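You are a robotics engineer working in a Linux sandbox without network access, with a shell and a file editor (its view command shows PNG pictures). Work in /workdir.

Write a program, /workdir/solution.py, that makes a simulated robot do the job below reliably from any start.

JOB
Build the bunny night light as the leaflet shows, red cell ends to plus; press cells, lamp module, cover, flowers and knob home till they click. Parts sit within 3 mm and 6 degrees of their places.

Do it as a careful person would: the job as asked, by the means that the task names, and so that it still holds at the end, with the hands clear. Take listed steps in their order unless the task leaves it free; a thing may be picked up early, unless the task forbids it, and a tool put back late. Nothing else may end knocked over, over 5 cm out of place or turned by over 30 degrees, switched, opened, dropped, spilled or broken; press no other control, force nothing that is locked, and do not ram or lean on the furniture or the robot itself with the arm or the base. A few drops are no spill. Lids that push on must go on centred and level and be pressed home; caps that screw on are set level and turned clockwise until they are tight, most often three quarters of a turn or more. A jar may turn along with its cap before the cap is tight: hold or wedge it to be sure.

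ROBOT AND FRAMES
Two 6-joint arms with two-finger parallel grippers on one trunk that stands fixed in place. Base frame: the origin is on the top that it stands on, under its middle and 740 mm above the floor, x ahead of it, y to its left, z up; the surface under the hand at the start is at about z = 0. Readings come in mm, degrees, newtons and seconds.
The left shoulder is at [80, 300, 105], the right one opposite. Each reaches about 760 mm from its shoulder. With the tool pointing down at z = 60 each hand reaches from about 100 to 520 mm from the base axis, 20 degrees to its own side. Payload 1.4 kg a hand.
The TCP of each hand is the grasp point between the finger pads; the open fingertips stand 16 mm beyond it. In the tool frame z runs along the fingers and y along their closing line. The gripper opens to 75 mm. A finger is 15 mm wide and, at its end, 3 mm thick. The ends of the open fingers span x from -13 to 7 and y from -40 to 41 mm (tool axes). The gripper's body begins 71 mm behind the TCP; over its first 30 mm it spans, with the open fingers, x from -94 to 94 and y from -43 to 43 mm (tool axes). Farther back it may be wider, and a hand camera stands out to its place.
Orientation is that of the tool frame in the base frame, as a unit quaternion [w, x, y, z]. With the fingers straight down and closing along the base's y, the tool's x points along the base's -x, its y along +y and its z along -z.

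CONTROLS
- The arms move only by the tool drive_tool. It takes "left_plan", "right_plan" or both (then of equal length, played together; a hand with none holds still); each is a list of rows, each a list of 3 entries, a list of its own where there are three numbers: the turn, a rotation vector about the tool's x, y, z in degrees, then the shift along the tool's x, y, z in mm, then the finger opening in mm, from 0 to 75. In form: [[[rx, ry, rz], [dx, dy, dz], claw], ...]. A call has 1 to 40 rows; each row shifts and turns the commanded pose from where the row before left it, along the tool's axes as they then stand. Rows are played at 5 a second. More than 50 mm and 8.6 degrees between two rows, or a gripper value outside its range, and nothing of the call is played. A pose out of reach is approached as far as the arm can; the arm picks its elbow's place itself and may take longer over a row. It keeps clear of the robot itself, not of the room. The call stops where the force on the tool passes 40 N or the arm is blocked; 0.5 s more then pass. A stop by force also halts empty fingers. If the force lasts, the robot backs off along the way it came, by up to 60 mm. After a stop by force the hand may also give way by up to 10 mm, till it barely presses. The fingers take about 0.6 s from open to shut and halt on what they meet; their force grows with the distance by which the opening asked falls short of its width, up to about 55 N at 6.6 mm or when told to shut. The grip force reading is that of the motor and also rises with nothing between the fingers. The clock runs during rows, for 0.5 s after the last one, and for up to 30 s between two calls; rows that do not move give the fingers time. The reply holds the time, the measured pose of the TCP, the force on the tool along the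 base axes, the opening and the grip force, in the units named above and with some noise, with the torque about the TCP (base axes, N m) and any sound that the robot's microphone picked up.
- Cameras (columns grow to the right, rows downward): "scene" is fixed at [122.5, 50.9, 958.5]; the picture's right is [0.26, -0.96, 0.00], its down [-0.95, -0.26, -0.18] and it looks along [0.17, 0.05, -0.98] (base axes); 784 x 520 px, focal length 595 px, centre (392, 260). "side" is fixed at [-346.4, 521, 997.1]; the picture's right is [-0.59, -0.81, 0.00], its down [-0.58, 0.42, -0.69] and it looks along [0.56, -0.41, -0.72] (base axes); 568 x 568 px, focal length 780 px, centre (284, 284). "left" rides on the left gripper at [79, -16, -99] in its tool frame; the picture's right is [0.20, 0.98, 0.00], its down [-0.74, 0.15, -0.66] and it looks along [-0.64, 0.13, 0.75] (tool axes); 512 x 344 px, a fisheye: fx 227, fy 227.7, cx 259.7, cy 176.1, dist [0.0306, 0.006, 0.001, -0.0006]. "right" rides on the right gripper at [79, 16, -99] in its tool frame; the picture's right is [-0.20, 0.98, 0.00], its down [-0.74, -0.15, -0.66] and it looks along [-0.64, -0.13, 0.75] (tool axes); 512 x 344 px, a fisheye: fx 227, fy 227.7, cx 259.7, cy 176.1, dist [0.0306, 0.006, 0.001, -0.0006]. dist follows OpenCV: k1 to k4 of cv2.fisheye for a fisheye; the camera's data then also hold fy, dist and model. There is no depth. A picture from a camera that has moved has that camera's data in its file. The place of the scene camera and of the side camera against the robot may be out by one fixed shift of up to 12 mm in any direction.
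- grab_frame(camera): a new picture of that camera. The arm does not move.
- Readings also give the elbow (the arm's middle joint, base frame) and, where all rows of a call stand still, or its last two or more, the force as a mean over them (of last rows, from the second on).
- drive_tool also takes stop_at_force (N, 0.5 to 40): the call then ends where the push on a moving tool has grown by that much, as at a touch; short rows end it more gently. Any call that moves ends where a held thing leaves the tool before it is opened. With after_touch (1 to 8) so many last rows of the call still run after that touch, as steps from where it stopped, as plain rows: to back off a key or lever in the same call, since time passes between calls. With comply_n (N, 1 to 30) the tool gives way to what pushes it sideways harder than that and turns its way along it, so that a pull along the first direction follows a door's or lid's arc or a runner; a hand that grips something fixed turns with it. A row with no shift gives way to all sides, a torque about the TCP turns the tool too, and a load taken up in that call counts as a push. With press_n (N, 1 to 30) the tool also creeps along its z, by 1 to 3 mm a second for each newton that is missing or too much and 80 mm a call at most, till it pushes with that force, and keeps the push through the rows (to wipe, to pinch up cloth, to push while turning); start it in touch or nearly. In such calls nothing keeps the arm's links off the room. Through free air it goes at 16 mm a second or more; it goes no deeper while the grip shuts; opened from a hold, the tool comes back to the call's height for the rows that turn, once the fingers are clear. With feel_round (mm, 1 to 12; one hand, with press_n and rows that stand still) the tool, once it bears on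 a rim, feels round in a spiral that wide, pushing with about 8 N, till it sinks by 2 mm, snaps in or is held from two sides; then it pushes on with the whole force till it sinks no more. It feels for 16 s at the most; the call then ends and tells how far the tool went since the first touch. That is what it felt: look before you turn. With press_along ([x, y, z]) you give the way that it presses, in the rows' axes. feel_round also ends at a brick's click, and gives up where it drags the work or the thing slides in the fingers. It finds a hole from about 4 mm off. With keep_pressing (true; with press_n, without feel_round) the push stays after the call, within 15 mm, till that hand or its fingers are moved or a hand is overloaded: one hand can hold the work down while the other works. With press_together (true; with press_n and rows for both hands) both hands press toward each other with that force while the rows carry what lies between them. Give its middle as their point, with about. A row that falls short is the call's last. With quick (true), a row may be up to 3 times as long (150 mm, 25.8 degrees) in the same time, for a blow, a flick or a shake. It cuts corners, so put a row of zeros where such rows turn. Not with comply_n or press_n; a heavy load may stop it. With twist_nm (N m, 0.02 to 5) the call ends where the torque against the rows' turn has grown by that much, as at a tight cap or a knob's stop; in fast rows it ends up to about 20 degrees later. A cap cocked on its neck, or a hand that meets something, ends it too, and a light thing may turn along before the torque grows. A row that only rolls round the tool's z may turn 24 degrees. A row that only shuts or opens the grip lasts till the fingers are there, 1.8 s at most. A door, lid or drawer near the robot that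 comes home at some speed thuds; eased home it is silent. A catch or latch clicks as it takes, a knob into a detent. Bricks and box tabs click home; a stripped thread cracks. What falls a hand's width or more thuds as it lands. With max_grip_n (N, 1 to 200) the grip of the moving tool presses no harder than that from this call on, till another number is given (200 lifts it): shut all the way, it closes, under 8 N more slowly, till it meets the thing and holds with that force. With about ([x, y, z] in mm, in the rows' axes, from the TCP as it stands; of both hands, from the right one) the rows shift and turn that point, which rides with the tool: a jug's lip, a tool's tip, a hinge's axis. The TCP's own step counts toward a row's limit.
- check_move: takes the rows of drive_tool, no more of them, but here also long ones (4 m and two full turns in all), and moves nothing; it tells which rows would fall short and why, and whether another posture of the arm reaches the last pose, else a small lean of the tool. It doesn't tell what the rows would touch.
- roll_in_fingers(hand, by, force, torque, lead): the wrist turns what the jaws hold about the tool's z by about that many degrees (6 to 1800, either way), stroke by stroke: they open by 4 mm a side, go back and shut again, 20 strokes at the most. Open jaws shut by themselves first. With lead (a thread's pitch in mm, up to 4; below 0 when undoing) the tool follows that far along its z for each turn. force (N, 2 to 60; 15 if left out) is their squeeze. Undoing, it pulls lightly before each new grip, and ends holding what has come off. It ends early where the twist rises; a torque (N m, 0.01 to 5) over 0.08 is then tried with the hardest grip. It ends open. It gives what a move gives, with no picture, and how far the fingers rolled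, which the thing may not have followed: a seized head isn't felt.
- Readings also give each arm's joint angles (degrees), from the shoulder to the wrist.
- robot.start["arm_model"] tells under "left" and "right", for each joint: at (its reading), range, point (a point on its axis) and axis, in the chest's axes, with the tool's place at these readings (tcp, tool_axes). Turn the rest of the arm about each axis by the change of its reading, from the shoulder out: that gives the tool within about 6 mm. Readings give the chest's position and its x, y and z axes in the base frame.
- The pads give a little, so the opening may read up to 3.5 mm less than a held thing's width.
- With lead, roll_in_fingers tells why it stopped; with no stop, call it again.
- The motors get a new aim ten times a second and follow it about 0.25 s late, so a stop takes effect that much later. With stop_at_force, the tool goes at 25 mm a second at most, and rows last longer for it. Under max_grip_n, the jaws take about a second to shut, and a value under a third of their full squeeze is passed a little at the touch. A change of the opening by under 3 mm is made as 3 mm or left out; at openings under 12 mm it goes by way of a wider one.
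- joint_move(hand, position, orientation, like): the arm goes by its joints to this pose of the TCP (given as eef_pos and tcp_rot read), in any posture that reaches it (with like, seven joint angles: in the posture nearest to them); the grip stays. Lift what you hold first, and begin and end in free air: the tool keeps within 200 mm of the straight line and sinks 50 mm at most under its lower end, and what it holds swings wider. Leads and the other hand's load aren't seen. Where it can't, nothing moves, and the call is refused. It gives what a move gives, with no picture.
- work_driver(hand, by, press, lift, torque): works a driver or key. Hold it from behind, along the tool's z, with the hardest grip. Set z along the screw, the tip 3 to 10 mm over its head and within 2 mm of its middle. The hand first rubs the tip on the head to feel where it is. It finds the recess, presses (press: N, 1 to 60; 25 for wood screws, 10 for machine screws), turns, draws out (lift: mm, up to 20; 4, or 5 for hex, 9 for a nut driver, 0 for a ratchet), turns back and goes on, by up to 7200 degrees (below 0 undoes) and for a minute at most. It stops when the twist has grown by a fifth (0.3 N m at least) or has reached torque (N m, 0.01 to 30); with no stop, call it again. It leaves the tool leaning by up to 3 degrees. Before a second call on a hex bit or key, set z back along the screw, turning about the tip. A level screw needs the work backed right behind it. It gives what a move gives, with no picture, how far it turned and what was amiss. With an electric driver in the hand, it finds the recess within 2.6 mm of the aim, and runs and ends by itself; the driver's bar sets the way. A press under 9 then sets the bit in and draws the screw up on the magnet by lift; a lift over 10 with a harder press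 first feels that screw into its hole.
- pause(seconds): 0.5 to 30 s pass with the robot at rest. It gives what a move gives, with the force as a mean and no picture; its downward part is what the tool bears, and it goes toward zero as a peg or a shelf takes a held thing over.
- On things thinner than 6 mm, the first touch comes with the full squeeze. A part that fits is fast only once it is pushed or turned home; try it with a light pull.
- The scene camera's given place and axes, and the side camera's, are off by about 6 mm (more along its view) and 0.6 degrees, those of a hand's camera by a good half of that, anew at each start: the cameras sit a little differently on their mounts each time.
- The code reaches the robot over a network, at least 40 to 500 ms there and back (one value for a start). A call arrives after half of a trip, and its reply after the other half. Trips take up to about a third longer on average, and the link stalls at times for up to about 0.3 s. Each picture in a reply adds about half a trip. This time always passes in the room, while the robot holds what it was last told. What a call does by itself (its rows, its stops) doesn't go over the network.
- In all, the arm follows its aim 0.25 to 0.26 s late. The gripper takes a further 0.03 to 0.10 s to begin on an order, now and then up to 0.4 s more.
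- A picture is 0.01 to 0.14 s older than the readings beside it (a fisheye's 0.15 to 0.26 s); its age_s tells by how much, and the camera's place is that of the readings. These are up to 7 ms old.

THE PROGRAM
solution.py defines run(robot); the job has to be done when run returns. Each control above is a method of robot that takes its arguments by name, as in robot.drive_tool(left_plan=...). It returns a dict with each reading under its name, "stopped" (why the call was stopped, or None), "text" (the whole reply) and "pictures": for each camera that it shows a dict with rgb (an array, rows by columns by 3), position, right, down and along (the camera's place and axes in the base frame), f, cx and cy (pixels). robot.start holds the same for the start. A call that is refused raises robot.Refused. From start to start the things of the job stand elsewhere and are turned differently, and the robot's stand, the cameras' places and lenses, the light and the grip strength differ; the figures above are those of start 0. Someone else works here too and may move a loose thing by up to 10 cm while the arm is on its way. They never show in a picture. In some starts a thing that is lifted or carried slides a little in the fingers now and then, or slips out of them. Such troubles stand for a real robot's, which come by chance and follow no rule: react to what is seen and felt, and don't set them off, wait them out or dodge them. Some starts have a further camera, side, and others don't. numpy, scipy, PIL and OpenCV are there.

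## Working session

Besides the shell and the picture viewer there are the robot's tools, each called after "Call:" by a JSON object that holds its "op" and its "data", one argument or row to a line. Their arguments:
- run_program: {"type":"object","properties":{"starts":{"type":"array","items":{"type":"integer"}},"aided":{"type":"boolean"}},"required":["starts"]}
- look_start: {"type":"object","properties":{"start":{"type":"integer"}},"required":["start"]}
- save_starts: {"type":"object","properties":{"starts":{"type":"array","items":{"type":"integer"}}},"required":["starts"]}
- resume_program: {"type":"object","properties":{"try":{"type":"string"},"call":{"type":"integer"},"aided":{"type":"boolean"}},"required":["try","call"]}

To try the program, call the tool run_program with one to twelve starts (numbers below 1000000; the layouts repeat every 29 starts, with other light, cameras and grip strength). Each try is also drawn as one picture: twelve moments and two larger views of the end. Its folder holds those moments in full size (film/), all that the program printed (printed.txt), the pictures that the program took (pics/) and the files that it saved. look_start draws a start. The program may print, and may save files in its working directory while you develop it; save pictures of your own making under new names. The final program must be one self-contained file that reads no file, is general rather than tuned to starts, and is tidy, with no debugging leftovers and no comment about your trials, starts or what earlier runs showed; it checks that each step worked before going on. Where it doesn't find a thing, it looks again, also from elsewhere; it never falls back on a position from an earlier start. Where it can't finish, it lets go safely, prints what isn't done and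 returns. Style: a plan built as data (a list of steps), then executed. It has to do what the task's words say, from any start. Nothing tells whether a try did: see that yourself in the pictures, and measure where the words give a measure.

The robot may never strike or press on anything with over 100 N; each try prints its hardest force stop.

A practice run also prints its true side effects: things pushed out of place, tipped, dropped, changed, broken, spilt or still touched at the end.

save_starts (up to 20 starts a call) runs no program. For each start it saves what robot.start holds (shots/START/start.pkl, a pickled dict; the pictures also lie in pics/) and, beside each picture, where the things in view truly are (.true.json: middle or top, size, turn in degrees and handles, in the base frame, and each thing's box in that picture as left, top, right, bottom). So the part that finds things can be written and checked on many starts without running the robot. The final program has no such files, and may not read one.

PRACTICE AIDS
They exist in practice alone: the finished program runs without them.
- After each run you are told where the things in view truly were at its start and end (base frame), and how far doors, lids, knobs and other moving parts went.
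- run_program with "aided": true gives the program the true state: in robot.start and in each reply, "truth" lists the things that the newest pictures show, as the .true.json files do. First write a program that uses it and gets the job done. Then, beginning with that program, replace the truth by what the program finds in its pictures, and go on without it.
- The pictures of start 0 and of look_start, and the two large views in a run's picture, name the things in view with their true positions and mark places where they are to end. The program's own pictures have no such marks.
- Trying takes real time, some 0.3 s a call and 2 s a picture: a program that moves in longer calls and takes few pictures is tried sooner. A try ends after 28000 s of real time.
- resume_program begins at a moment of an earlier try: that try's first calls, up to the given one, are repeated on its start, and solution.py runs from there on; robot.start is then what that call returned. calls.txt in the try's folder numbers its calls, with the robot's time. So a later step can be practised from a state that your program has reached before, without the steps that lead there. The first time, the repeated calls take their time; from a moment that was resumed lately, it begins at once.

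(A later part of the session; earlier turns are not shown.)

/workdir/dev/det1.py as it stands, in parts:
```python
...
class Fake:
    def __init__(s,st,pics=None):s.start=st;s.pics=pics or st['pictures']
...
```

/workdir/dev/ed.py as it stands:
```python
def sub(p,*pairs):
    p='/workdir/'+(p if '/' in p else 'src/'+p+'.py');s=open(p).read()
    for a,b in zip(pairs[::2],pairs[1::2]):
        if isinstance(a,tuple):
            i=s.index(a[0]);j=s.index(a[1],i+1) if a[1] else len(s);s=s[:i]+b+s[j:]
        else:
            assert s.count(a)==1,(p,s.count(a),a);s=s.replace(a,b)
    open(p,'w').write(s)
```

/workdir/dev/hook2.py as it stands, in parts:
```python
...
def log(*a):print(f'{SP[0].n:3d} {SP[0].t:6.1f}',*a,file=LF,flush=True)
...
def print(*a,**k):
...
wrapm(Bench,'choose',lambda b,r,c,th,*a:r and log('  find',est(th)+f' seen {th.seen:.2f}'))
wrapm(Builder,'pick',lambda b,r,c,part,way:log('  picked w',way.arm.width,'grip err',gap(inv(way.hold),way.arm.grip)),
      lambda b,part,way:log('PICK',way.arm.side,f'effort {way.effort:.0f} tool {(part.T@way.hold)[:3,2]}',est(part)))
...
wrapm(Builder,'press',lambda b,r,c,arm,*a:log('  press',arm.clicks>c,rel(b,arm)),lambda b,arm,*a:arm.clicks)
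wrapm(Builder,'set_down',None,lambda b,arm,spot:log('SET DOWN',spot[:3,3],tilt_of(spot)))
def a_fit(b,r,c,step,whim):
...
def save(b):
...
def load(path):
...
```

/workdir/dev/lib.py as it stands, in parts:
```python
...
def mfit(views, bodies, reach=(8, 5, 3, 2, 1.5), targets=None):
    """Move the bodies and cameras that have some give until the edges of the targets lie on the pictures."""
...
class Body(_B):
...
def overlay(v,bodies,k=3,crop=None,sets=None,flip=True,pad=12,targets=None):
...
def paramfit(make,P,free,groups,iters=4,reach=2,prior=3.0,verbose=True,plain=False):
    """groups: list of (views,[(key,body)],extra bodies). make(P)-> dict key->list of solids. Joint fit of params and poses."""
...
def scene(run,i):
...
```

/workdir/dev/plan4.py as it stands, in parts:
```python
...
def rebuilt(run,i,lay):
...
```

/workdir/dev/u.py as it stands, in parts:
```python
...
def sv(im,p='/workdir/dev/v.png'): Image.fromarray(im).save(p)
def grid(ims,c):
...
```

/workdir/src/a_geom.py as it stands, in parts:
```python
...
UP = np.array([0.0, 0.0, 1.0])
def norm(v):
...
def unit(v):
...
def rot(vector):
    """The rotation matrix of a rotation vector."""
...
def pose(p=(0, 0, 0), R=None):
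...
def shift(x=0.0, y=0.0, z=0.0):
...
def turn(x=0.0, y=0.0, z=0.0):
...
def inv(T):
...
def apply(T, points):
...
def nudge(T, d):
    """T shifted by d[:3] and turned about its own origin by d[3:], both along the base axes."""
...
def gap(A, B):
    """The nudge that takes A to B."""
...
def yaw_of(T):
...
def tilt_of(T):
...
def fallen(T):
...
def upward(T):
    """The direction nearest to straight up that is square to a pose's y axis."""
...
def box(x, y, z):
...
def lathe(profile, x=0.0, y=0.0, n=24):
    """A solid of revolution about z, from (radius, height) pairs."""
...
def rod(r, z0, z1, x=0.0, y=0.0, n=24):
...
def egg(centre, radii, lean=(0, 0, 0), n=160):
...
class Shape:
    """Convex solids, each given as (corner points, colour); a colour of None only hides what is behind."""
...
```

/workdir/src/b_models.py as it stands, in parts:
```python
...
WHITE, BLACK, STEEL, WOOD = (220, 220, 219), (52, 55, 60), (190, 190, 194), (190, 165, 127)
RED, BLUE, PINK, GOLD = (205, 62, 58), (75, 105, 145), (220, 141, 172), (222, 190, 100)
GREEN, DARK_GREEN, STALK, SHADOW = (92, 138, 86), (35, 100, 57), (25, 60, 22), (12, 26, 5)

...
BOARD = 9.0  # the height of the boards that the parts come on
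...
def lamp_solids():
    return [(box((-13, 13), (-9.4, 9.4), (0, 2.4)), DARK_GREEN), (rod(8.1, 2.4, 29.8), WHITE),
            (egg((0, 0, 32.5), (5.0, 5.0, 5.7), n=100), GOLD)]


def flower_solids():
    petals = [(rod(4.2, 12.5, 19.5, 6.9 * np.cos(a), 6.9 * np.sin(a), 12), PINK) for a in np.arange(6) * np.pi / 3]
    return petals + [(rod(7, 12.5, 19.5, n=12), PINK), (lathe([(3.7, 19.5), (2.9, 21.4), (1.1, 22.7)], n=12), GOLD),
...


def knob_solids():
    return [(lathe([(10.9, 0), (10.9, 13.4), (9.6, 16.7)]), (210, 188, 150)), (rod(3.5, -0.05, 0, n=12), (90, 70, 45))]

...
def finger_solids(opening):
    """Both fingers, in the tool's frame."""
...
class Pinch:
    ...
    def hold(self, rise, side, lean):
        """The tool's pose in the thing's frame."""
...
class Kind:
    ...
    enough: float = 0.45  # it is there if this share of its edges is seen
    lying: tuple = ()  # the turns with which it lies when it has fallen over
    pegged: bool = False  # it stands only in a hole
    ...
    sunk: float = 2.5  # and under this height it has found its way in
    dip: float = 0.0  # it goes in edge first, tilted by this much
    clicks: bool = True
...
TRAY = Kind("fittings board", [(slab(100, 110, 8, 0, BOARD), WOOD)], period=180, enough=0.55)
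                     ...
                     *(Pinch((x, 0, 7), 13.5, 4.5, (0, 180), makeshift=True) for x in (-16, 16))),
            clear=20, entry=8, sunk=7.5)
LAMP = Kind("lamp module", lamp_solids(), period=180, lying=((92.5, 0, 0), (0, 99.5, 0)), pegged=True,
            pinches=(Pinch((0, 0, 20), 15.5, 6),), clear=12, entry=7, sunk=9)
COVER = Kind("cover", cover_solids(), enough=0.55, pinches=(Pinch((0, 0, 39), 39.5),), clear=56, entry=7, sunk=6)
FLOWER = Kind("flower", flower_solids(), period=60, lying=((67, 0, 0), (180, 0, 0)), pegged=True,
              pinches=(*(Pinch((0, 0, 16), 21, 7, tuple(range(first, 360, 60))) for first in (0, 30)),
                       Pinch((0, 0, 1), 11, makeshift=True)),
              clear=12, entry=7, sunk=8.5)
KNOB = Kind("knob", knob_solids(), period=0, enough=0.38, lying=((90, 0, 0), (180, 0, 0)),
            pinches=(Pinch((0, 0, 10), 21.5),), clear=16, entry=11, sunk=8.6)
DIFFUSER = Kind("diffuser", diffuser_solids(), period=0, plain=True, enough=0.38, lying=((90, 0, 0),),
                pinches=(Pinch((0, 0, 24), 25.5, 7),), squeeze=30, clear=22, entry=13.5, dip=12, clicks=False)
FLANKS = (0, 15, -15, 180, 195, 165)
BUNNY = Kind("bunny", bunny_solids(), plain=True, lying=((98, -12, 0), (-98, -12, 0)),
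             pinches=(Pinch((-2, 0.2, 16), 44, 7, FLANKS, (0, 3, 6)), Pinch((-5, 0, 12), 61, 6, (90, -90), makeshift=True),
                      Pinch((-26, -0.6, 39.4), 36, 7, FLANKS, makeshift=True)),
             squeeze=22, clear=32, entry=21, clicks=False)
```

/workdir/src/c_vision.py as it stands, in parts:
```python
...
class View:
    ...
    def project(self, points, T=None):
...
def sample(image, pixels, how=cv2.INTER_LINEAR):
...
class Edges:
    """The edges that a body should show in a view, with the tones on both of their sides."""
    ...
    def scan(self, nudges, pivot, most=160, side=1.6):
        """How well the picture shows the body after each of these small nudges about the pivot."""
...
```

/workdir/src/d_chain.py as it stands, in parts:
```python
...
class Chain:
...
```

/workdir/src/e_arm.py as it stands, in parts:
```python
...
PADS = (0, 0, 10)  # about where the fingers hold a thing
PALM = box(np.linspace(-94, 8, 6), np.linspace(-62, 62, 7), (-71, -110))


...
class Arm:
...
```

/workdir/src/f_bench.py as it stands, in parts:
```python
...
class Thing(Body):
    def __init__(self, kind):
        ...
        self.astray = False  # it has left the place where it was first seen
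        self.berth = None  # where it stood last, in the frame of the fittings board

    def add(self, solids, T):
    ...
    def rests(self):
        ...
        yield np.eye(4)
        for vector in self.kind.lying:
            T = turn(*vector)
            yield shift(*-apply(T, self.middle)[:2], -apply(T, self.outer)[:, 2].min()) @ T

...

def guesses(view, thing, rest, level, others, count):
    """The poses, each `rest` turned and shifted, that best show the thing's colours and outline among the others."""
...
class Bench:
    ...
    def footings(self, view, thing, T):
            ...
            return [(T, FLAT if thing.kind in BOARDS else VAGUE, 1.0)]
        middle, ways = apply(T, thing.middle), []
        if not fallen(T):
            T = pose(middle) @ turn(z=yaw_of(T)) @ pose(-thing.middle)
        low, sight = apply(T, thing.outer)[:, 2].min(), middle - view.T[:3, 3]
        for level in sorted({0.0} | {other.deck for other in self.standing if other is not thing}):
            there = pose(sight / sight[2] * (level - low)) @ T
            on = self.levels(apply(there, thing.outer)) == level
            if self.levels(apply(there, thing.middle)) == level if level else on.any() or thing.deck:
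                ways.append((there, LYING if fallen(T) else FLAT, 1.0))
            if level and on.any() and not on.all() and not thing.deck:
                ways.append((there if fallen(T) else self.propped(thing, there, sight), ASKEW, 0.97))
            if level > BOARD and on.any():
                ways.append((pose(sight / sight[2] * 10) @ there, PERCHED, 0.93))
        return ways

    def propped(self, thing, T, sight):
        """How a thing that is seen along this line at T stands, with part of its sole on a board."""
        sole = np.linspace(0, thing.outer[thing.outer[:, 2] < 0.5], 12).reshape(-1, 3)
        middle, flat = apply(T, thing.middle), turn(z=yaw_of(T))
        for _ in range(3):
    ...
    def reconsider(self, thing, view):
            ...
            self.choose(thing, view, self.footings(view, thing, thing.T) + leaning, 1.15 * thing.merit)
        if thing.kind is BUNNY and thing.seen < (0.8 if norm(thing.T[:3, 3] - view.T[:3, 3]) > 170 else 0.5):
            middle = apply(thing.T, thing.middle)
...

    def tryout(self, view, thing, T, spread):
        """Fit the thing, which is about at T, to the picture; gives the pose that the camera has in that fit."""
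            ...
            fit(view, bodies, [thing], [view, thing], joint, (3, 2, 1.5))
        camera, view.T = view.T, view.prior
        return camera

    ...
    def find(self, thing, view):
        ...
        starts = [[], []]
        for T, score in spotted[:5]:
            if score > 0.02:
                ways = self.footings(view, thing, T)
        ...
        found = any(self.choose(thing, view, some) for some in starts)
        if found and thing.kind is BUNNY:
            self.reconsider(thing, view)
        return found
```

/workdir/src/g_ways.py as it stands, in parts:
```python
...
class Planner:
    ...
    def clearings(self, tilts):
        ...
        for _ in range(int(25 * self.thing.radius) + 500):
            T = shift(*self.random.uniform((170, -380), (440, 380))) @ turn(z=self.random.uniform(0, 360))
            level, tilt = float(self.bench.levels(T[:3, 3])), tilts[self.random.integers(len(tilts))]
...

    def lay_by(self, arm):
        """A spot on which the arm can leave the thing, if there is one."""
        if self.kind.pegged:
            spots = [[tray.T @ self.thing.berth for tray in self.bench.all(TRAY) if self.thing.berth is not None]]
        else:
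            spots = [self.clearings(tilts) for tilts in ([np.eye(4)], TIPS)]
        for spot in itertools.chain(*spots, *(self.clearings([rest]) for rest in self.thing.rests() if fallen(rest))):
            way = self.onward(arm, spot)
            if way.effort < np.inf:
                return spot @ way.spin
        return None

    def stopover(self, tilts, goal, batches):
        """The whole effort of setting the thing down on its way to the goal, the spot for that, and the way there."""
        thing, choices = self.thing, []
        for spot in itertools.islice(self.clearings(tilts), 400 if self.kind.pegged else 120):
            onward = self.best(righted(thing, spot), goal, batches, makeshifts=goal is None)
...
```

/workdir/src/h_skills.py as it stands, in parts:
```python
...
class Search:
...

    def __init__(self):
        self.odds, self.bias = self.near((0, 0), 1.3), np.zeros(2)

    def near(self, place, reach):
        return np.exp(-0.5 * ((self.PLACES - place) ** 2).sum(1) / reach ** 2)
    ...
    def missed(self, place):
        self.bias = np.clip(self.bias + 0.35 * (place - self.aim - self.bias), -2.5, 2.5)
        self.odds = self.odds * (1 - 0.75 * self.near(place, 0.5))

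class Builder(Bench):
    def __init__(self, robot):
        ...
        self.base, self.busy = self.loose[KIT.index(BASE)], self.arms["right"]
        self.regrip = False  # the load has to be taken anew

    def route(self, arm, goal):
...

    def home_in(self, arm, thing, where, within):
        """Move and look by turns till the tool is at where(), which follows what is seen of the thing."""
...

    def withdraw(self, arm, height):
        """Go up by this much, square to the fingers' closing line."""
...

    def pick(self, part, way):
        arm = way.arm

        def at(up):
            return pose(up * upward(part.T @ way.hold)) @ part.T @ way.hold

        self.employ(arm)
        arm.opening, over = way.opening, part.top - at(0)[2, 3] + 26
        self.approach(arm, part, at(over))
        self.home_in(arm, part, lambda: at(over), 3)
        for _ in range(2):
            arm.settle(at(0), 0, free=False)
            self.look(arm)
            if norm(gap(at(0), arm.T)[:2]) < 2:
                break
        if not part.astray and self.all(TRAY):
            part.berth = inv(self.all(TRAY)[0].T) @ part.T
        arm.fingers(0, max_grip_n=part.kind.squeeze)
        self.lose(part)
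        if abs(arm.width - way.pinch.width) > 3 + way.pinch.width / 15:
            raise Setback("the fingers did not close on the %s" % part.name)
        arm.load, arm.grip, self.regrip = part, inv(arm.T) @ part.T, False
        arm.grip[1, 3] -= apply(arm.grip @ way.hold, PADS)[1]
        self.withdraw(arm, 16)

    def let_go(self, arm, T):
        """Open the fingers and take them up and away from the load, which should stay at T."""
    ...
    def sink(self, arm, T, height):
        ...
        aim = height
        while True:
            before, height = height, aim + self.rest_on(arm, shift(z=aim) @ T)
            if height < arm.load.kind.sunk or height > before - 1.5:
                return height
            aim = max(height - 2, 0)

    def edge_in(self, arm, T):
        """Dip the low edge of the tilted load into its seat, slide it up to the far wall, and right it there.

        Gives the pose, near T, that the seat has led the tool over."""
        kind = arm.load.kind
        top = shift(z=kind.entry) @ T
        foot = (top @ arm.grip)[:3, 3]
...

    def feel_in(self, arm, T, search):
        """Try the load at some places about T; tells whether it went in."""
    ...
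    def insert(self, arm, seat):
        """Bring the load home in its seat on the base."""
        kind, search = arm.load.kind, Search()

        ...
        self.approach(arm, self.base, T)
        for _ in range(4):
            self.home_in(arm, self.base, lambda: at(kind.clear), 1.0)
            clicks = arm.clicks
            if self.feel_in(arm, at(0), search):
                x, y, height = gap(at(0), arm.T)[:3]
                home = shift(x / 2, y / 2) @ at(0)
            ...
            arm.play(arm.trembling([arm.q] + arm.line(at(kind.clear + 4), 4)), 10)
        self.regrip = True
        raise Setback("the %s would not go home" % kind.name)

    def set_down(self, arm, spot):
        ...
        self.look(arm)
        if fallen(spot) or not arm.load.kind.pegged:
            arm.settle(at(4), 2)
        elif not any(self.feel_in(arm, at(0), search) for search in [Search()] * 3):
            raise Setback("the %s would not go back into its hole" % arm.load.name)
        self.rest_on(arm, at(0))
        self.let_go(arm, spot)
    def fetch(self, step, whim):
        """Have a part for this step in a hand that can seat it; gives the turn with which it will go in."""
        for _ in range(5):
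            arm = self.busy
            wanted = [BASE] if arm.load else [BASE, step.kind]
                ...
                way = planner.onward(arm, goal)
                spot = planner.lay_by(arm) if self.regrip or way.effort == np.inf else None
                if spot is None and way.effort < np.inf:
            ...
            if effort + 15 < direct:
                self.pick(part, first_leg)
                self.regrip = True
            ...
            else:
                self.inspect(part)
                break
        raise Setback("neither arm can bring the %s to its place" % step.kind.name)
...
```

View /workdir/dev/v.png

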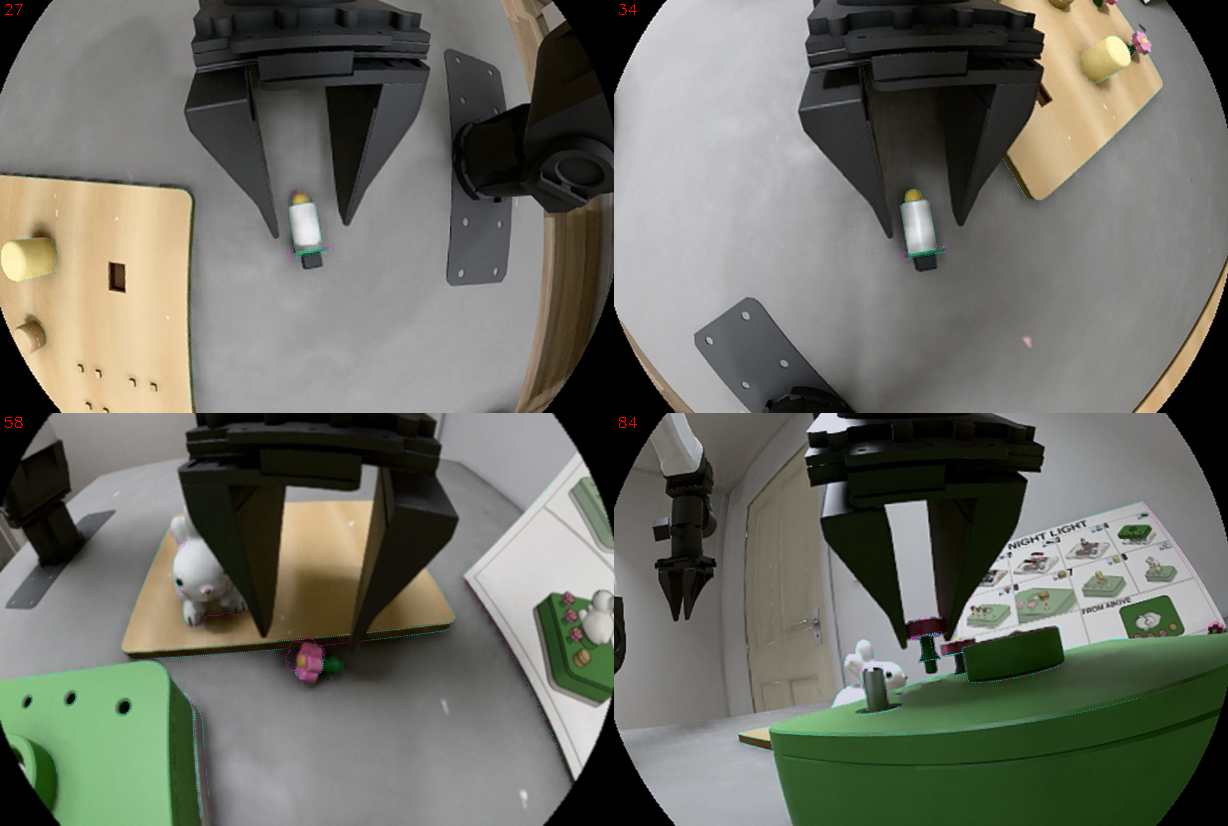

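```bash
cd /workdir/dev; cat > fl1.py <<'E'
from lib import *
def flower(P):
    petals=[(rod(4.2,P['z0'],19.5,6.9*np.cos(a),6.9*np.sin(a),12),PINK) for a in np.arange(6)*np.pi/3];S=(45,115,65)
    return petals+[(rod(7,P['z0'],19.5,n=12),PINK),(lathe([(3.7,19.5),(2.9,21.4),(1.1,22.7)],n=12),GOLD),(lathe([(P['rc'],P['zc']),(P['rs'],P['zt'])],n=16),S),(lathe([(P['rs'],P['zt']),(P['rs'],P['z0'])],n=12),S),(lathe([(P['rp']-1,P['zp']),(P['rp'],P['zp']+1.2),(P['rp'],P['zc'])],n=12),S)]
def lamp(P):return lamp_solids()[:3]+[(box((-P['hx'],P['hx']),(-P['hy'],P['hy']),(P['zl'],0)),BLACK)]
P=dict(z0=12.5,rc=5.6,zc=0,rs=3.2,zt=4,rp=3,zp=-6.5,hx=7,hy=4.5,zl=-7)
make=lambda P:dict(f=flower(P),l=lamp(P))
groups=[]
for run,ids,k in(('026_start100',(81,82,99,102,103),'f'),('026_start104',(68,69,72,73,80,81),'f'),('026_start100',(28,29,32),'l'),('026_start104',(36,38,42),'l')):
    for i in ids:
        v,th,s=scene(run,i);v.give=None;tip=s['arms'][s['cam']]['T'][:3,3]
        t=min((t for t in th if t.name[0]==k and t.kind.pegged),key=lambda t:norm(t.T[:3,3]-tip));best=None
        for roll in((-15,15,0) if k=='f' else(0,)):
          for extra in((0,20) if i==99 else(0,)):
            m=apply(t.T,t.middle);T=pose(m,rot(unit(np.cross(UP,t.T[:3,2]))*extra))@pose(-m)@t.T@turn(z=roll)
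            b=Body(Shape(make(P)[k]),T,[3,3,3,6,6,6]);e=Edges(v,b,[b]);b.T=nudge(b.T,likeliest([e],np.diag([3,3,2,4,4,4.])**2,m));mfit([v],[b],(3,2,2,1.5))
            if not best or b.seen>best[0]:best=(b.seen,b,roll)
        print(i,f'{best[0]:.2f}',best[2],end='; ');groups.append(([v],[(k,best[1])],[]))
P=paramfit(make,P,list(P),groups,3)
for v,((k,b),),_ in groups:print(k,f'{b.seen:.2f} t{tilt_of(b.T):.0f} roll{np.degrees(np.arctan2(b.T[2,0],b.T[2,1])):.0f} low{apply(b.T,b.shape.points)[:,2].min():.1f}',end=' | ')
ims=[overlay(v[0],[kb[0][1]],6,pad=5) for v,kb,_ in groups[::2]];sv(grid([cv2.resize(i,None,fx=300/max(i.shape),fy=300/max(i.shape),interpolation=cv2.INTER_AREA) for i in ims],4))
E
python fl1.py
```

```text
81 0.89 -15; 82 0.79 0; 99 0.79 -15; 102 0.78 0; 103 0.78 -15; 68 0.91 0; 69 0.84 -15; 72 0.87 -15; 73 0.79 0; 80 0.93 -15; 81 0.82 -15; 28 0.70 0; 29 0.63 0; 32 0.71 0; 36 0.88 0; 38 0.89 0; 42 0.58 0; 0 n 1763 mad 0.306 seen 0.784 step 0.64
1 n 1772 mad 0.276 seen 0.834 step 0.25
2 n 1753 mad 0.259 seen 0.836 step 0.17
z0=11.69(0.09), rc=5.68(0.19), zc=-0.79(0.18), rs=3.52(0.08), zt=3.43(0.45), rp=2.98(0.09), zp=-7.38(0.22), hx=7.90(0.12), hy=4.59(0.16), zl=-7.99(0.12)
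f 0.84 t67 roll-15 low0.7 | f 0.75 t69 roll-10 low0.2 | f 0.80 t90 roll-135 low6.5 | f 0.86 t70 roll-0 low8.0 | f 0.82 t68 roll-14 low8.3 | f 0.87 t66 roll-16 low-0.8 | f 0.87 t66 roll-16 low-1.8 | f 0.90 t70 roll-14 low7.8 | f 0.83 t66 roll-1 low9.3 | f 0.94 t66 roll-74 low-3.1 | f 0.81 t62 roll-69 low-2.2 | l 0.88 t92 roll-0 low-2.5 | l 0.82 t92 roll-0 low-2.4 | l 0.72 t93 roll0 low-0.5 | l 0.91 t100 roll-87 low-1.7 | l 0.92 t101 roll-88 low-1.5 | l 0.75 t101 roll-90 low-0.2 | 
```

View /workdir/dev/v.png

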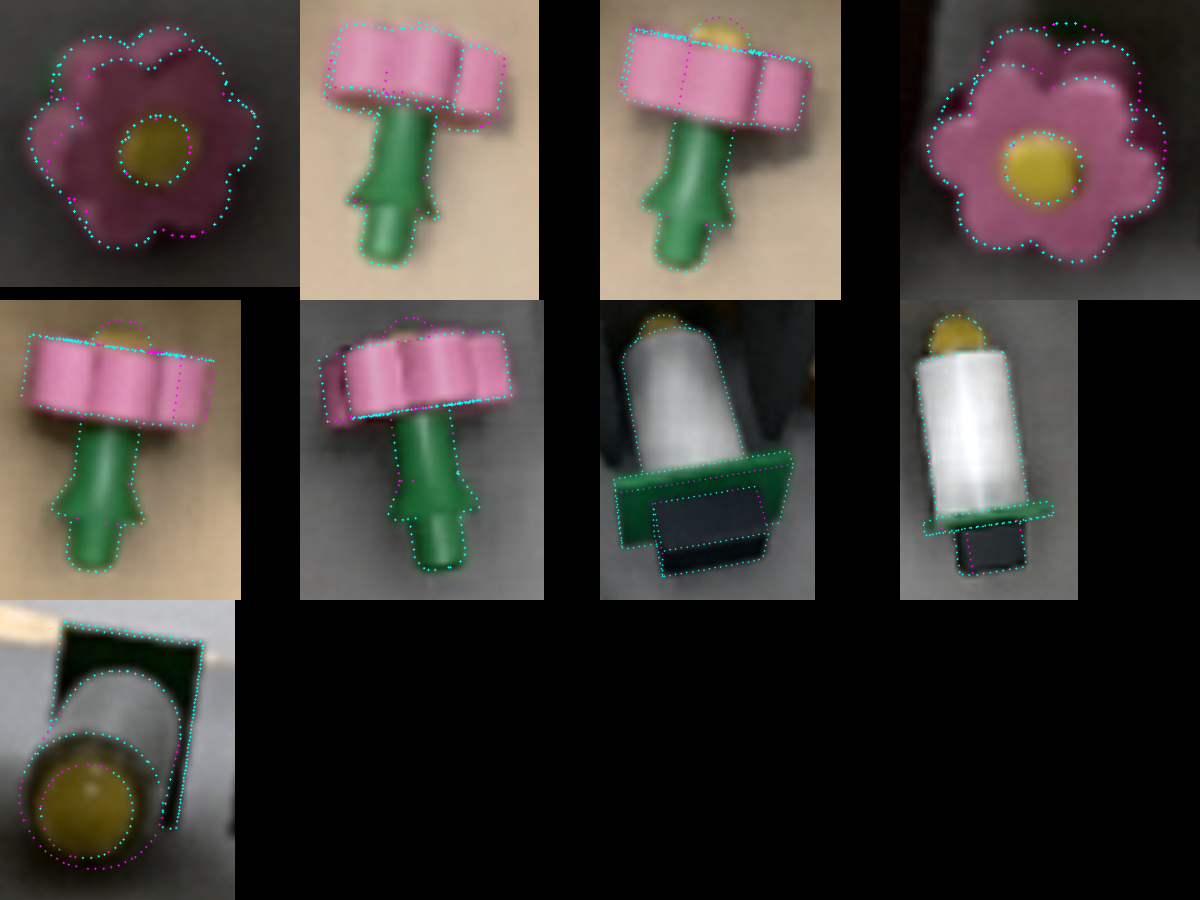

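```bash
cd /workdir/dev; ./q <<'E'
from plan4 import *
for run,i,lay in(('026_start104',34,17),('026_start104',38,17),('026_start104',42,17),('026_start100',32,13),('026_start104',84,17)):
    b,s=rebuilt(run,i,lay);a=s['arms'][s['cam']];arm=b.arms[s['cam']];R=Relief(b.standing);T=a['T']
    o=[]
    for P in(finger_points(a['width']),finger_points(15.),arm.palm,box((-70,-60),(-43,0,43),(-50,))):
        h=R.above(apply(T,P),4.5);o.append(f'{h.min():.1f}@{np.int_(P[h.argmin()])}')
    print(i,'up in tool',T[2,:3],*o)
v,th,s=scene('026_start104',27);a=s['arms']['right'];im=up(np.clip(v.rgb*1.8,0,255).astype('u1'),3)
for P,c in((box((-70,-60,-50,-40),(-43,43),(-50,)),(255,0,0)),(box((-94,-70,-50),(-43,0,43),(-71,)),(0,255,0)),(np.vstack([p for p,_ in finger_solids(a['width'])]),(0,255,255))):
    for u in v.project(apply(v.T@inv(a['mount']),P)):cv2.circle(im,tuple(np.int_(u*3+1).tolist()),3,c,-1)
sv(np.ascontiguousarray(im[::-1,::-1][:620,380:1150]))
E
```

```text
34 up in tool [ 0.65 -0.02 -0.76] 15.9@[-5 19 16] 1.6@[-5  8 16] 15.3@[-94 -20 -71] 15.5@[-70 -43 -50]
38 up in tool [ 0.67 -0.   -0.75] 17.9@[-5 19 16] 1.4@[-5 -8 16] 14.6@[-94   0 -71] 15.0@[-70 -43 -50]
42 up in tool [-0.69  0.   -0.72] 5.1@[  6 -19  16] -12.7@[ 6 -8 16] 8.7@[100  -3 -92] 79.7@[-60   0 -50]
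32 up in tool [-0.66 -0.   -0.75] 1.9@[ 6 19 16] -13.9@[ 6  8 16] 20.0@[101  32 -92] 78.1@[-60   0 -50]
84 up in tool [-0.87 -0.   -0.5 ] 17.1@[  5 -16  -6] 17.1@[  5 -14  -6] 37.4@[101  32 -92] 96.1@[-60 -43 -50]
```

View /workdir/dev/v.png

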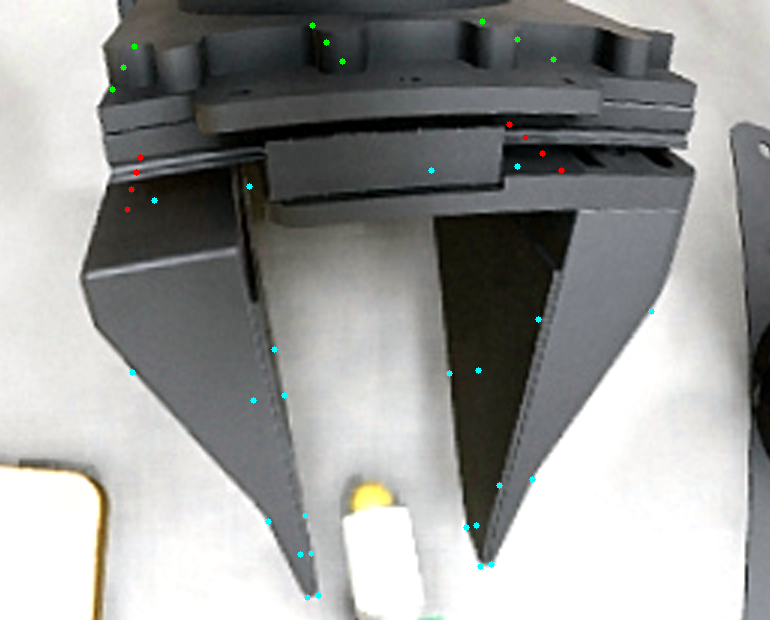

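```bash
cd /workdir/dev; ./q <<'E'
from plan4 import *
for run,i,lay in(('026_start104',34,17),('026_start104',38,17)):
    b,s=rebuilt(run,i,lay);a=s['arms'][s['cam']];T=a['T'];t=b.all(TRAY)[0]
    P=apply(inv(T)@t.T,t.outer[t.outer[:,2]>1]);print(np.int_(P[np.argsort(np.linalg.norm(P,axis=1))[:6]]).tolist(),apply(T,(-94,0,-71)))
    arm=b.arms['right'];Tt,j,_=arm.chain.frames(a['q']);print(np.int_(apply(inv(Tt),j[3:])).tolist(),np.int_(j[2:]).tolist())
E
ls ../runs/026_start104/film | head -20; cd ..; python - <<'E'
from PIL import Image
import glob
im=Image.open('/workdir/start0/pics/000_side.png');print(im.size);im.resize((1136,1136),Image.LANCZOS).crop((150,200,1000,800)).save('/workdir/dev/v.png')
E
```

```text
[[-11, -74, 21], [-9, -75, 23], [-8, -77, 24], [-8, -79, 24], [-7, -82, 24], [-8, -84, 24]] [ 260.82 -105.15   23.96]
[[-39, -16, -238], [-82, -10, -166], [-44, 0, -130]] [[166, -194, 334], [310, -51, 184], [297, -64, 102], [265, -107, 102]]
[[-14, -65, 19], [-13, -66, 20], [-12, -68, 21], [-11, -71, 22], [-11, -73, 22], [-12, -76, 21]] [ 265.64 -109.42   23.67]
[[-40, -14, -238], [-82, -9, -166], [-44, 0, -130]] [[172, -195, 332], [320, -56, 183], [305, -70, 102], [272, -111, 102]]
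00_0s.png
01_59s.png
02_114s.png
03_178s.png
04_286s.png
05_452s.png
06_606s.png
07_737s.png
08_912s.png
09_1123s.png
10_1389s.png
11_1676s.png
(568, 568)
```

View /workdir/runs/026_start104/film.png

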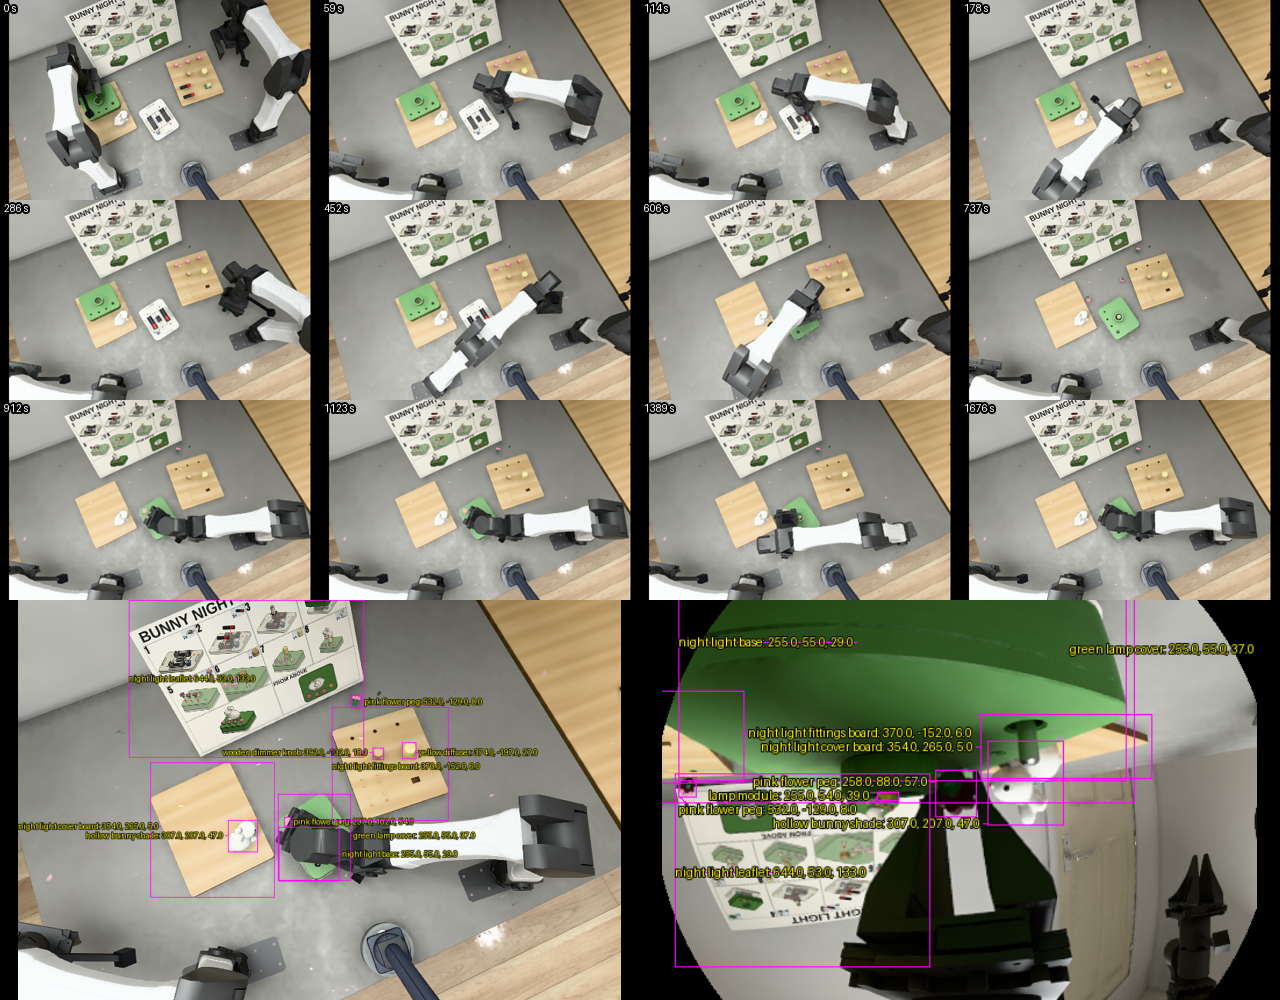

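```bash
cd /workdir/dev; cat > pr.py <<'E'
import re,glob,sys,collections
res=collections.defaultdict(list)
for f in sorted(glob.glob('/workdir/runs/*/log.txt')):
    if int(f.split('/')[3][:3])<int(sys.argv[1]):continue
    kind=None;cur=''
    for l in open(f):
        m=re.search(r'PICK \w+ effort \d+ tool \[.*?\] (\w+)',l)
        if m or 'DONE' in l:
            if cur:res[kind].append(cur.strip())
            cur=''
        if m:kind=m[1]
        m=re.search(r'(rest|press) (\S+) off \[(.*?)\]',l)
        if m and not cur.endswith('Y'):cur+=(' '+m[3].split()[2] if m[1]=='rest' else 'Y' if m[2]=='True' else 'N')
for k,v in res.items():
    if len(sys.argv)<3 or k in sys.argv[2:]:print(k,' | '.join(x[:150] for x in v))
E
python pr.py 14 cell lamp flower cover
```

```text
cell 4.7Y | 4.8Y | 6.Y | 5.4Y | 4.8Y | 5.5Y | 4.8Y | 5.5Y | 4.6Y | 4.7Y | 5.9Y | -15.4 | 5.4Y | 5.1Y | -17.8 | 5.1Y | 5.5Y
lamp 5.6Y | 5.6Y | 5.9Y | 5.6Y | 6.6Y | 6.2Y | 6.2Y | 6.2Y | -13.8 | 6.8Y | -4.8 | -11.6 | 6.8Y
cover 2.6Y | 12.3 12.4 -16.7 | 3.2Y | 6.5Y | 2.4Y | 1.9Y | 2.7Y | 3.Y | 3.1Y | 3.3Y | 3.6Y | 2.3Y | 2.1Y | 15.6 11.9 7.6 3.6Y | 3.8Y | 2.6Y | 6.2 4.7Y
flower 5.8Y | 5.Y | 6.1Y | 6.9Y | 6.Y | 6.2Y | 5.6Y | 5.9Y | 6.1Y | 6.8Y | 5.5Y | 6.4Y | 6.7Y | 6.5N 6.3 4.3Y | 4.7Y | 5.6N 5.7 5.1Y | 5.6N 5.5 6.2N 6.4 6.2N 5.6 7.2N 7.1 7.8N 7.5 7.6N 7.5 7.5N 7.5 7.4N 7. -23.3 | 6.8Y | -22.1 | 6.9N 6.4 5.1Y | -32.5 | 5.3Y | -30.2 | 6.6 5.6 5.4 5.7 5.5 5.2 5.3N 5.4 5.3N 5.3 5.N 5.6 5.1N 5.2 -45.5
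```

```bash
cd /workdir/dev; ./q <<'E'
from ed import *
sub('b_models',
'''            (egg((0, 0, 32.5), (5.0, 5.0, 5.7), n=100), GOLD)]
''','''            (egg((0, 0, 32.5), (5.0, 5.0, 5.7), n=100), GOLD), (box((-7.8, 7.8), (-4.6, 4.6), (-7.3, 0)), BLACK)]
''',
('    petals = [(rod(4.2, 12.5','def knob_solids'),
'''    petals = [(rod(4.1, 12, 19.5, 6.9 * np.cos(a), 6.9 * np.sin(a), 12), PINK) for a in np.arange(6) * np.pi / 3]
    stalk = (((3.4, 12), (3.4, 3.8)), ((3.4, 3.8), (5.6, 0)), ((2.9, 0), (2.9, -5.2), (1.9, -6.4)))
    return (petals + [(rod(7, 12, 19.5, n=12), PINK), (lathe([(3.7, 19.5), (2.9, 21.2), (1.1, 22.3)], n=12), GOLD)]
            + [(lathe(profile, n=12), STALK) for profile in stalk])


''',
'(35, 100, 57), (25, 60, 22)','(35, 100, 57), (42, 105, 55)',
'''lying: tuple = ()  # the turns with which it lies when it has fallen over''','''lying: tuple = ()  # the ways, each a tilt and a roll, in which it lies when it has fallen over''',
'''    dip: float = 0.0 ''','''    play: float = 0.5  # it finds that way from about this far off
    dip: float = 0.0 ''',
'lying=((92.5, 0, 0), (0, 99.5, 0))','lying=((92.5, 0), (100, 90))',
'lying=((67, 0, 0), (180, 0, 0)), pegged=True,','pegged=True,\n              lying=((67, 0), (67, 15), (67, 30), (67, 45), (90, 15), (90, 45), (180, 0)),',
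'lying=((90, 0, 0), (180, 0, 0))','lying=((90, 0), (180, 0))',
'lying=((90, 0, 0),)','lying=((90, 0),)',
'lying=((98, -12, 0), (-98, -12, 0))','lying=((99, 7), (99, 173))',
'clear=12, entry=7, sunk=9)','clear=12, entry=7, sunk=9, play=1)',
'clear=12, entry=7, sunk=8.5)','clear=12, entry=7, sunk=8.5, play=1.1)',
'clear=20, entry=8, sunk=7.5)','clear=20, entry=8, sunk=7.5, play=0.8)')
sub('e_arm',
'''PALM = box(np.linspace(-94, 8, 6), np.linspace(-62, 62, 7), (-71, -110))
''','''PALM = np.vstack([box(np.linspace(-94, 8, 6), np.linspace(-62, 62, 7), (-71, -110)), box((-94, -75), np.linspace(-60, 60, 7), (-51,))])
''')
sub('f_bench',
'''        for vector in self.kind.lying:
            T = turn(*vector)
''','''        for tilt, roll in self.kind.lying:
            T = turn(x=tilt) @ turn(z=roll)
''',
('        middle, ways = apply(T, thing.middle), []','    def propped'),
'''        middle, ways = apply(T, thing.middle), []
        if not fallen(T):
            T = pose(middle) @ turn(z=yaw_of(T)) @ pose(-thing.middle)
        low, sight = apply(T, thing.outer)[:, 2].min() if fallen(T) else T[2, 3], middle - view.T[:3, 3]
        for level in sorted({0.0} | {other.deck for other in self.standing if other is not thing}):
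            there = pose(sight / sight[2] * (level - low)) @ T
            on = self.levels(apply(there, thing.outer)) == level
            if level:
                if self.levels(apply(there, thing.middle)) == level:
                    ways.append((there, LYING if fallen(T) else FLAT, 1.0))
                if on.any() and not on.all() and not thing.deck:
                    ways.append((there if fallen(T) else self.propped(thing, there, sight), ASKEW, 0.97))
                if on.any() and level > BOARD:
                    ways.append((pose(sight / sight[2] * 10) @ there, PERCHED, 0.9))
            elif (on.any() or thing.deck) and (fallen(T) or not thing.kind.pegged):
                ways.append((there, LYING if fallen(T) else FLAT, 1.0))
        return ways

''',
('        if thing.kind is BUNNY and thing.seen <','    def tryout'),
'''        close = norm(thing.T[:3, 3] - view.T[:3, 3]) < 170
        if thing.seen < (0.5 if thing.kind is BUNNY and close else 0.8) and (thing.astray or thing.kind is BUNNY):
            self.choose(thing, view, [way for T in self.variants(view, thing) for way in self.footings(view, thing, T)],
                        1.1 * thing.merit)

    def variants(self, view, thing):
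        """The few poses about the thing's place, each a turned rest or its own pose turned, that look most like the picture."""
        middle, scored = apply(thing.T, thing.middle), []
        others = [other for other in self.standing if other is not thing]
        shifts = np.pad(np.mgrid[-8:9, -8:9].reshape(2, -1).T, ((0, 0), (0, 4)))
        for rest, angle in itertools.product([thing.T, *thing.rests()], range(0, 360, 20)):
            if abs(rest[2, 2]) < 0.99 or angle < max(thing.kind.period, 1):
                T = turn(z=angle) @ rest
                body = Body(thing.shape, pose(middle - apply(T, thing.middle)) @ T)
                edges = Edges(view, body, others + [body], view.spacing)
                if len(edges.points) >= 12:
                    scores = edges.scan(shifts, middle, 80, 2.2) * len(edges.points) ** 0.2
                    scored.append((scores.max(), nudge(body.T, shifts[scores.argmax()])))
        return [T for _, T in sorted(scored, key=lambda pair: -pair[0])[:8]]

''',
'''        camera, view.T = view.T, view.prior
''','''        if thing.kind is KNOB and abs(thing.T[2, 2]) > 0.9 and shows_bore(view, thing) != fallen(thing.T):
            thing.seen *= 0.7
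        camera, view.T = view.T, view.prior
''',
'''        if found and thing.kind is BUNNY:
''','''        if found and (thing.astray or thing.kind is BUNNY):
''',
'''        for T, score in spotted[:5]:
''','''        for T, score in spotted[:max(5, len(spotted) // 3)]:
''',
'''def guesses(''','''def shows_bore(view, knob):
    """Whether the upper end of the knob has a dark middle."""
    top = apply(knob.T, knob.middle) + knob.middle[2] * UP
    inner, outer = (np.median(sample(view.tones, view.project(top + lathe([(r, 0)])))[:, 0]) for r in (1.8, 6.5))
    return inner < outer - 0.1


def guesses(''')
sub('g_ways',
'uniform((170, -380), (440, 380))','uniform((210, -380), (450, 380))',
('    def lay_by','    def stopover'),
'''    def lay_by(self, arm):
        """A spot on or just over which the arm can leave the thing, if there is one."""
        lying = [[rest] for rest in self.thing.rests() if 35 < tilt_of(rest) < 135]
        for drop, tilts in itertools.product((0, 8), lying if self.kind.pegged else [[np.eye(4)], TIPS] + lying):
            for spot in self.clearings(tilts):
                way = self.onward(arm, shift(z=drop) @ spot)
                if way.effort < np.inf:
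                    return shift(z=drop) @ spot @ way.spin
        return None

    def allows(self, way):
        """Whether the thing can still be picked up in this way."""
        T = self.thing.T @ way.hold[None]
        return self.before.strain(way.arm, shift(z=1) @ T, 20, self.before.cramp(shift(z=2) @ T, way.opening))[0] < np.inf

''')
sub('f_bench','''        self.berth = None  # where it stood last, in the frame of the fittings board
''','')
sub('h_skills',
('    def __init__(self):\n        self.odds','    def near'),
'''    def __init__(self, play):
        self.play, self.odds, self.bias = play, self.near((0, 0), max(1.3, 2 * play)), np.zeros(2)
        self.rounds = 4  # those that are left before the load has to be taken anew

''',
'self.near(place, 0.5))','self.near(place, self.play))',
'''        self.regrip = False  # the load has to be taken anew
''','''        self.search = None  # for the seat of the present load
''',
('    def pick(self','        arm.fingers(0, max'),
'''    def pick(self, part, way):
        """Pick the part up; tells whether that was done, rather than left for a new plan after a closer look."""
        arm, planned = way.arm, part.T

        def at(up):
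            return pose(up * upward(part.T @ way.hold)) @ part.T @ way.hold

        self.employ(arm)
        arm.opening, over = way.opening, part.top - at(0)[2, 3] + 26
        self.approach(arm, part, at(over))
        for up in (over, over, over, 0, 0):
            if norm(gap(planned, part.T)[3:]) > 25 or (part.astray and not Planner(self, part).allows(way)):
                self.withdraw(arm, 10 + max(at(over)[2, 3] - arm.T[2, 3], 0))
                return False
            if not up:
                arm.settle(at(0), 0, free=False)
                self.look(arm)
                if norm(gap(at(0), arm.T)[:2]) < 2:
                    break
            elif norm(gap(at(up), arm.T)[:3] * (1, 1, 0.5)) > 3:
                arm.settle(at(up), 2)
                self.watch(arm, part)
''',
'''arm.load, arm.grip, self.regrip = part, inv(arm.T) @ part.T, False''','''arm.load, arm.grip, self.search = part, inv(arm.T) @ part.T, Search(part.kind.play)''',
'''        self.withdraw(arm, 16)
''','''        self.withdraw(arm, 16)
        return True
''',
('    def home_in','    def withdraw'),'',
'def feel_in(self, arm, T, search):','def feel_in(self, arm, T):',
'''        kind = arm.load.kind
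        height, caught''','''        kind, search = arm.load.kind, self.search
        height, caught''',
'kind, search = arm.load.kind, Search()','kind = arm.load.kind',
'''        for _ in range(4):
            self.home_in(arm, self.base, lambda: at(kind.clear), 1.0)
            clicks = arm.clicks
            if self.feel_in(arm, at(0), search):
''','''        while True:
            for _ in range(3):
                if norm(gap(at(kind.clear), arm.T)[:3] * (1, 1, 0.5)) > 1:
                    arm.settle(at(kind.clear), 0.7)
                    self.watch(arm, self.base)
            clicks, self.search.rounds = arm.clicks, self.search.rounds - 1
            if self.feel_in(arm, at(0)):
''',
'''        self.regrip = True
        raise Setback("the %s would not go home" % kind.name)
''','''            if self.search.rounds <= 0:
                raise Setback("the %s would not go home" % kind.name)
''',
('        if fallen(spot) or not arm.load.kind.pegged:','        self.rest_on(arm, at(0))'),'        arm.settle(at(4), 2)\n',
'if self.regrip or way','if self.search.rounds <= 0 or way',
'        for _ in range(5):\n            arm = self.busy','        for _ in range(8):\n            arm = self.busy',
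('                self.pick(part, first_leg)','            else:\n                self.inspect'),
'''                if self.pick(part, first_leg):
                    self.search.rounds = 0
                    self.set_down(first_leg.arm, spot @ first_leg.spin)
            elif direct < np.inf:
                if self.pick(part, way):
                    return way.spin
''')
sub('dev/hook2.py',"log('  picked w',way.arm.width,'grip err',gap(inv(way.hold),way.arm.grip))","log('  picked w',way.arm.width,'grip err',gap(inv(way.hold),way.arm.grip)) if r else log('  REPLAN')",
"log('SET DOWN',spot[:3,3],tilt_of(spot))","log('SET DOWN',*((spot[:3,3],round(tilt_of(spot))) if spot is not None else ()))")
E
cat det1.py | head -40
```

```text
from lay import *
K={'fittingsboard':TRAY,'coverboard':MAT,'leaflet':LEAFLET,'base':BASE,'cover':COVER,'cell':CELL,'module':LAMP,'peg':FLOWER,'diffuser':DIFFUSER,'knob':KNOB,'shade':BUNNY}
CEN={'bunny':(-9.85,-.35,38.5),'leaflet':(0,20,133)}
class Fake:
    def __init__(s,st,pics=None):s.start=st;s.pics=pics or st['pictures']
    def grab_frame(s,camera):return dict(pictures=s.pics,text='')
def bench(n,cls=None):
    cls=cls or Bench
    try:L=pickle.load(open(f'../runs/012_start{n}/shots.pkl','rb'));b=cls(Fake(L['start'],L['pics']));[setattr(b.arms[h],'q',q) for h,q in L['q'].items()]
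    except (IndexError,FileNotFoundError):b=cls(Fake(pickle.load(open(f'../shots/{n}/start.pkl','rb'))))
    return b
if __name__=='__main__':
  ims=[]
  for n in map(int,sys.argv[1:]) if sys.argv[1:] else range(29):
    t=truth(n);b=bench(n);t0=time.time();v=b.overview('scene');s=f'{n:2d}';found=[]
    for k,kind in K.items():
        for x in t[k]:
            th=Thing(kind);found.append((k,th,b.find(th,v),th.seen))
    off=np.array(t['fittingsboard'][0]['centre'][:2])-found[0][1].T[:2,3];Rz=wrap(t['fittingsboard'][0]['yaw']-yaw_of(found[0][1].T),180)
    for k,th,ok,seen in found:
        if not ok:s+=f' {k[:4]}:NONE';continue
        c=apply(th.T,CEN.get(th.name,th.middle*(0,0,1)))[:2]+off;x=min(t[k],key=lambda x:norm(c-x['centre'][:2]));e=norm(c-x['centre'][:2]);y=wrap(yaw_of(th.T)-x['yaw'],th.kind.period) if th.kind.period else 0
        if e>7 or abs(y)>5 or abs(tilt_of(th.T)-x['tilt'])>3 or seen<.6:s+=f" {k[:4]}:e{e:.0f} y{y:.0f} t{tilt_of(th.T):.0f}/{x['tilt']} s{seen:.2f}"+(f'@{c}' if e>20 else '')
    print(s,f'({time.time()-t0:.0f}s)',flush=True);ims.append(overlay(v,b.standing,2,crop=(0,0,784,520)))
  sv(cv2.resize(grid(ims[:4],2),None,fx=.6,fy=.6,interpolation=cv2.INTER_AREA),f'/workdir/dev/v{sys.argv[1]}.png')
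```

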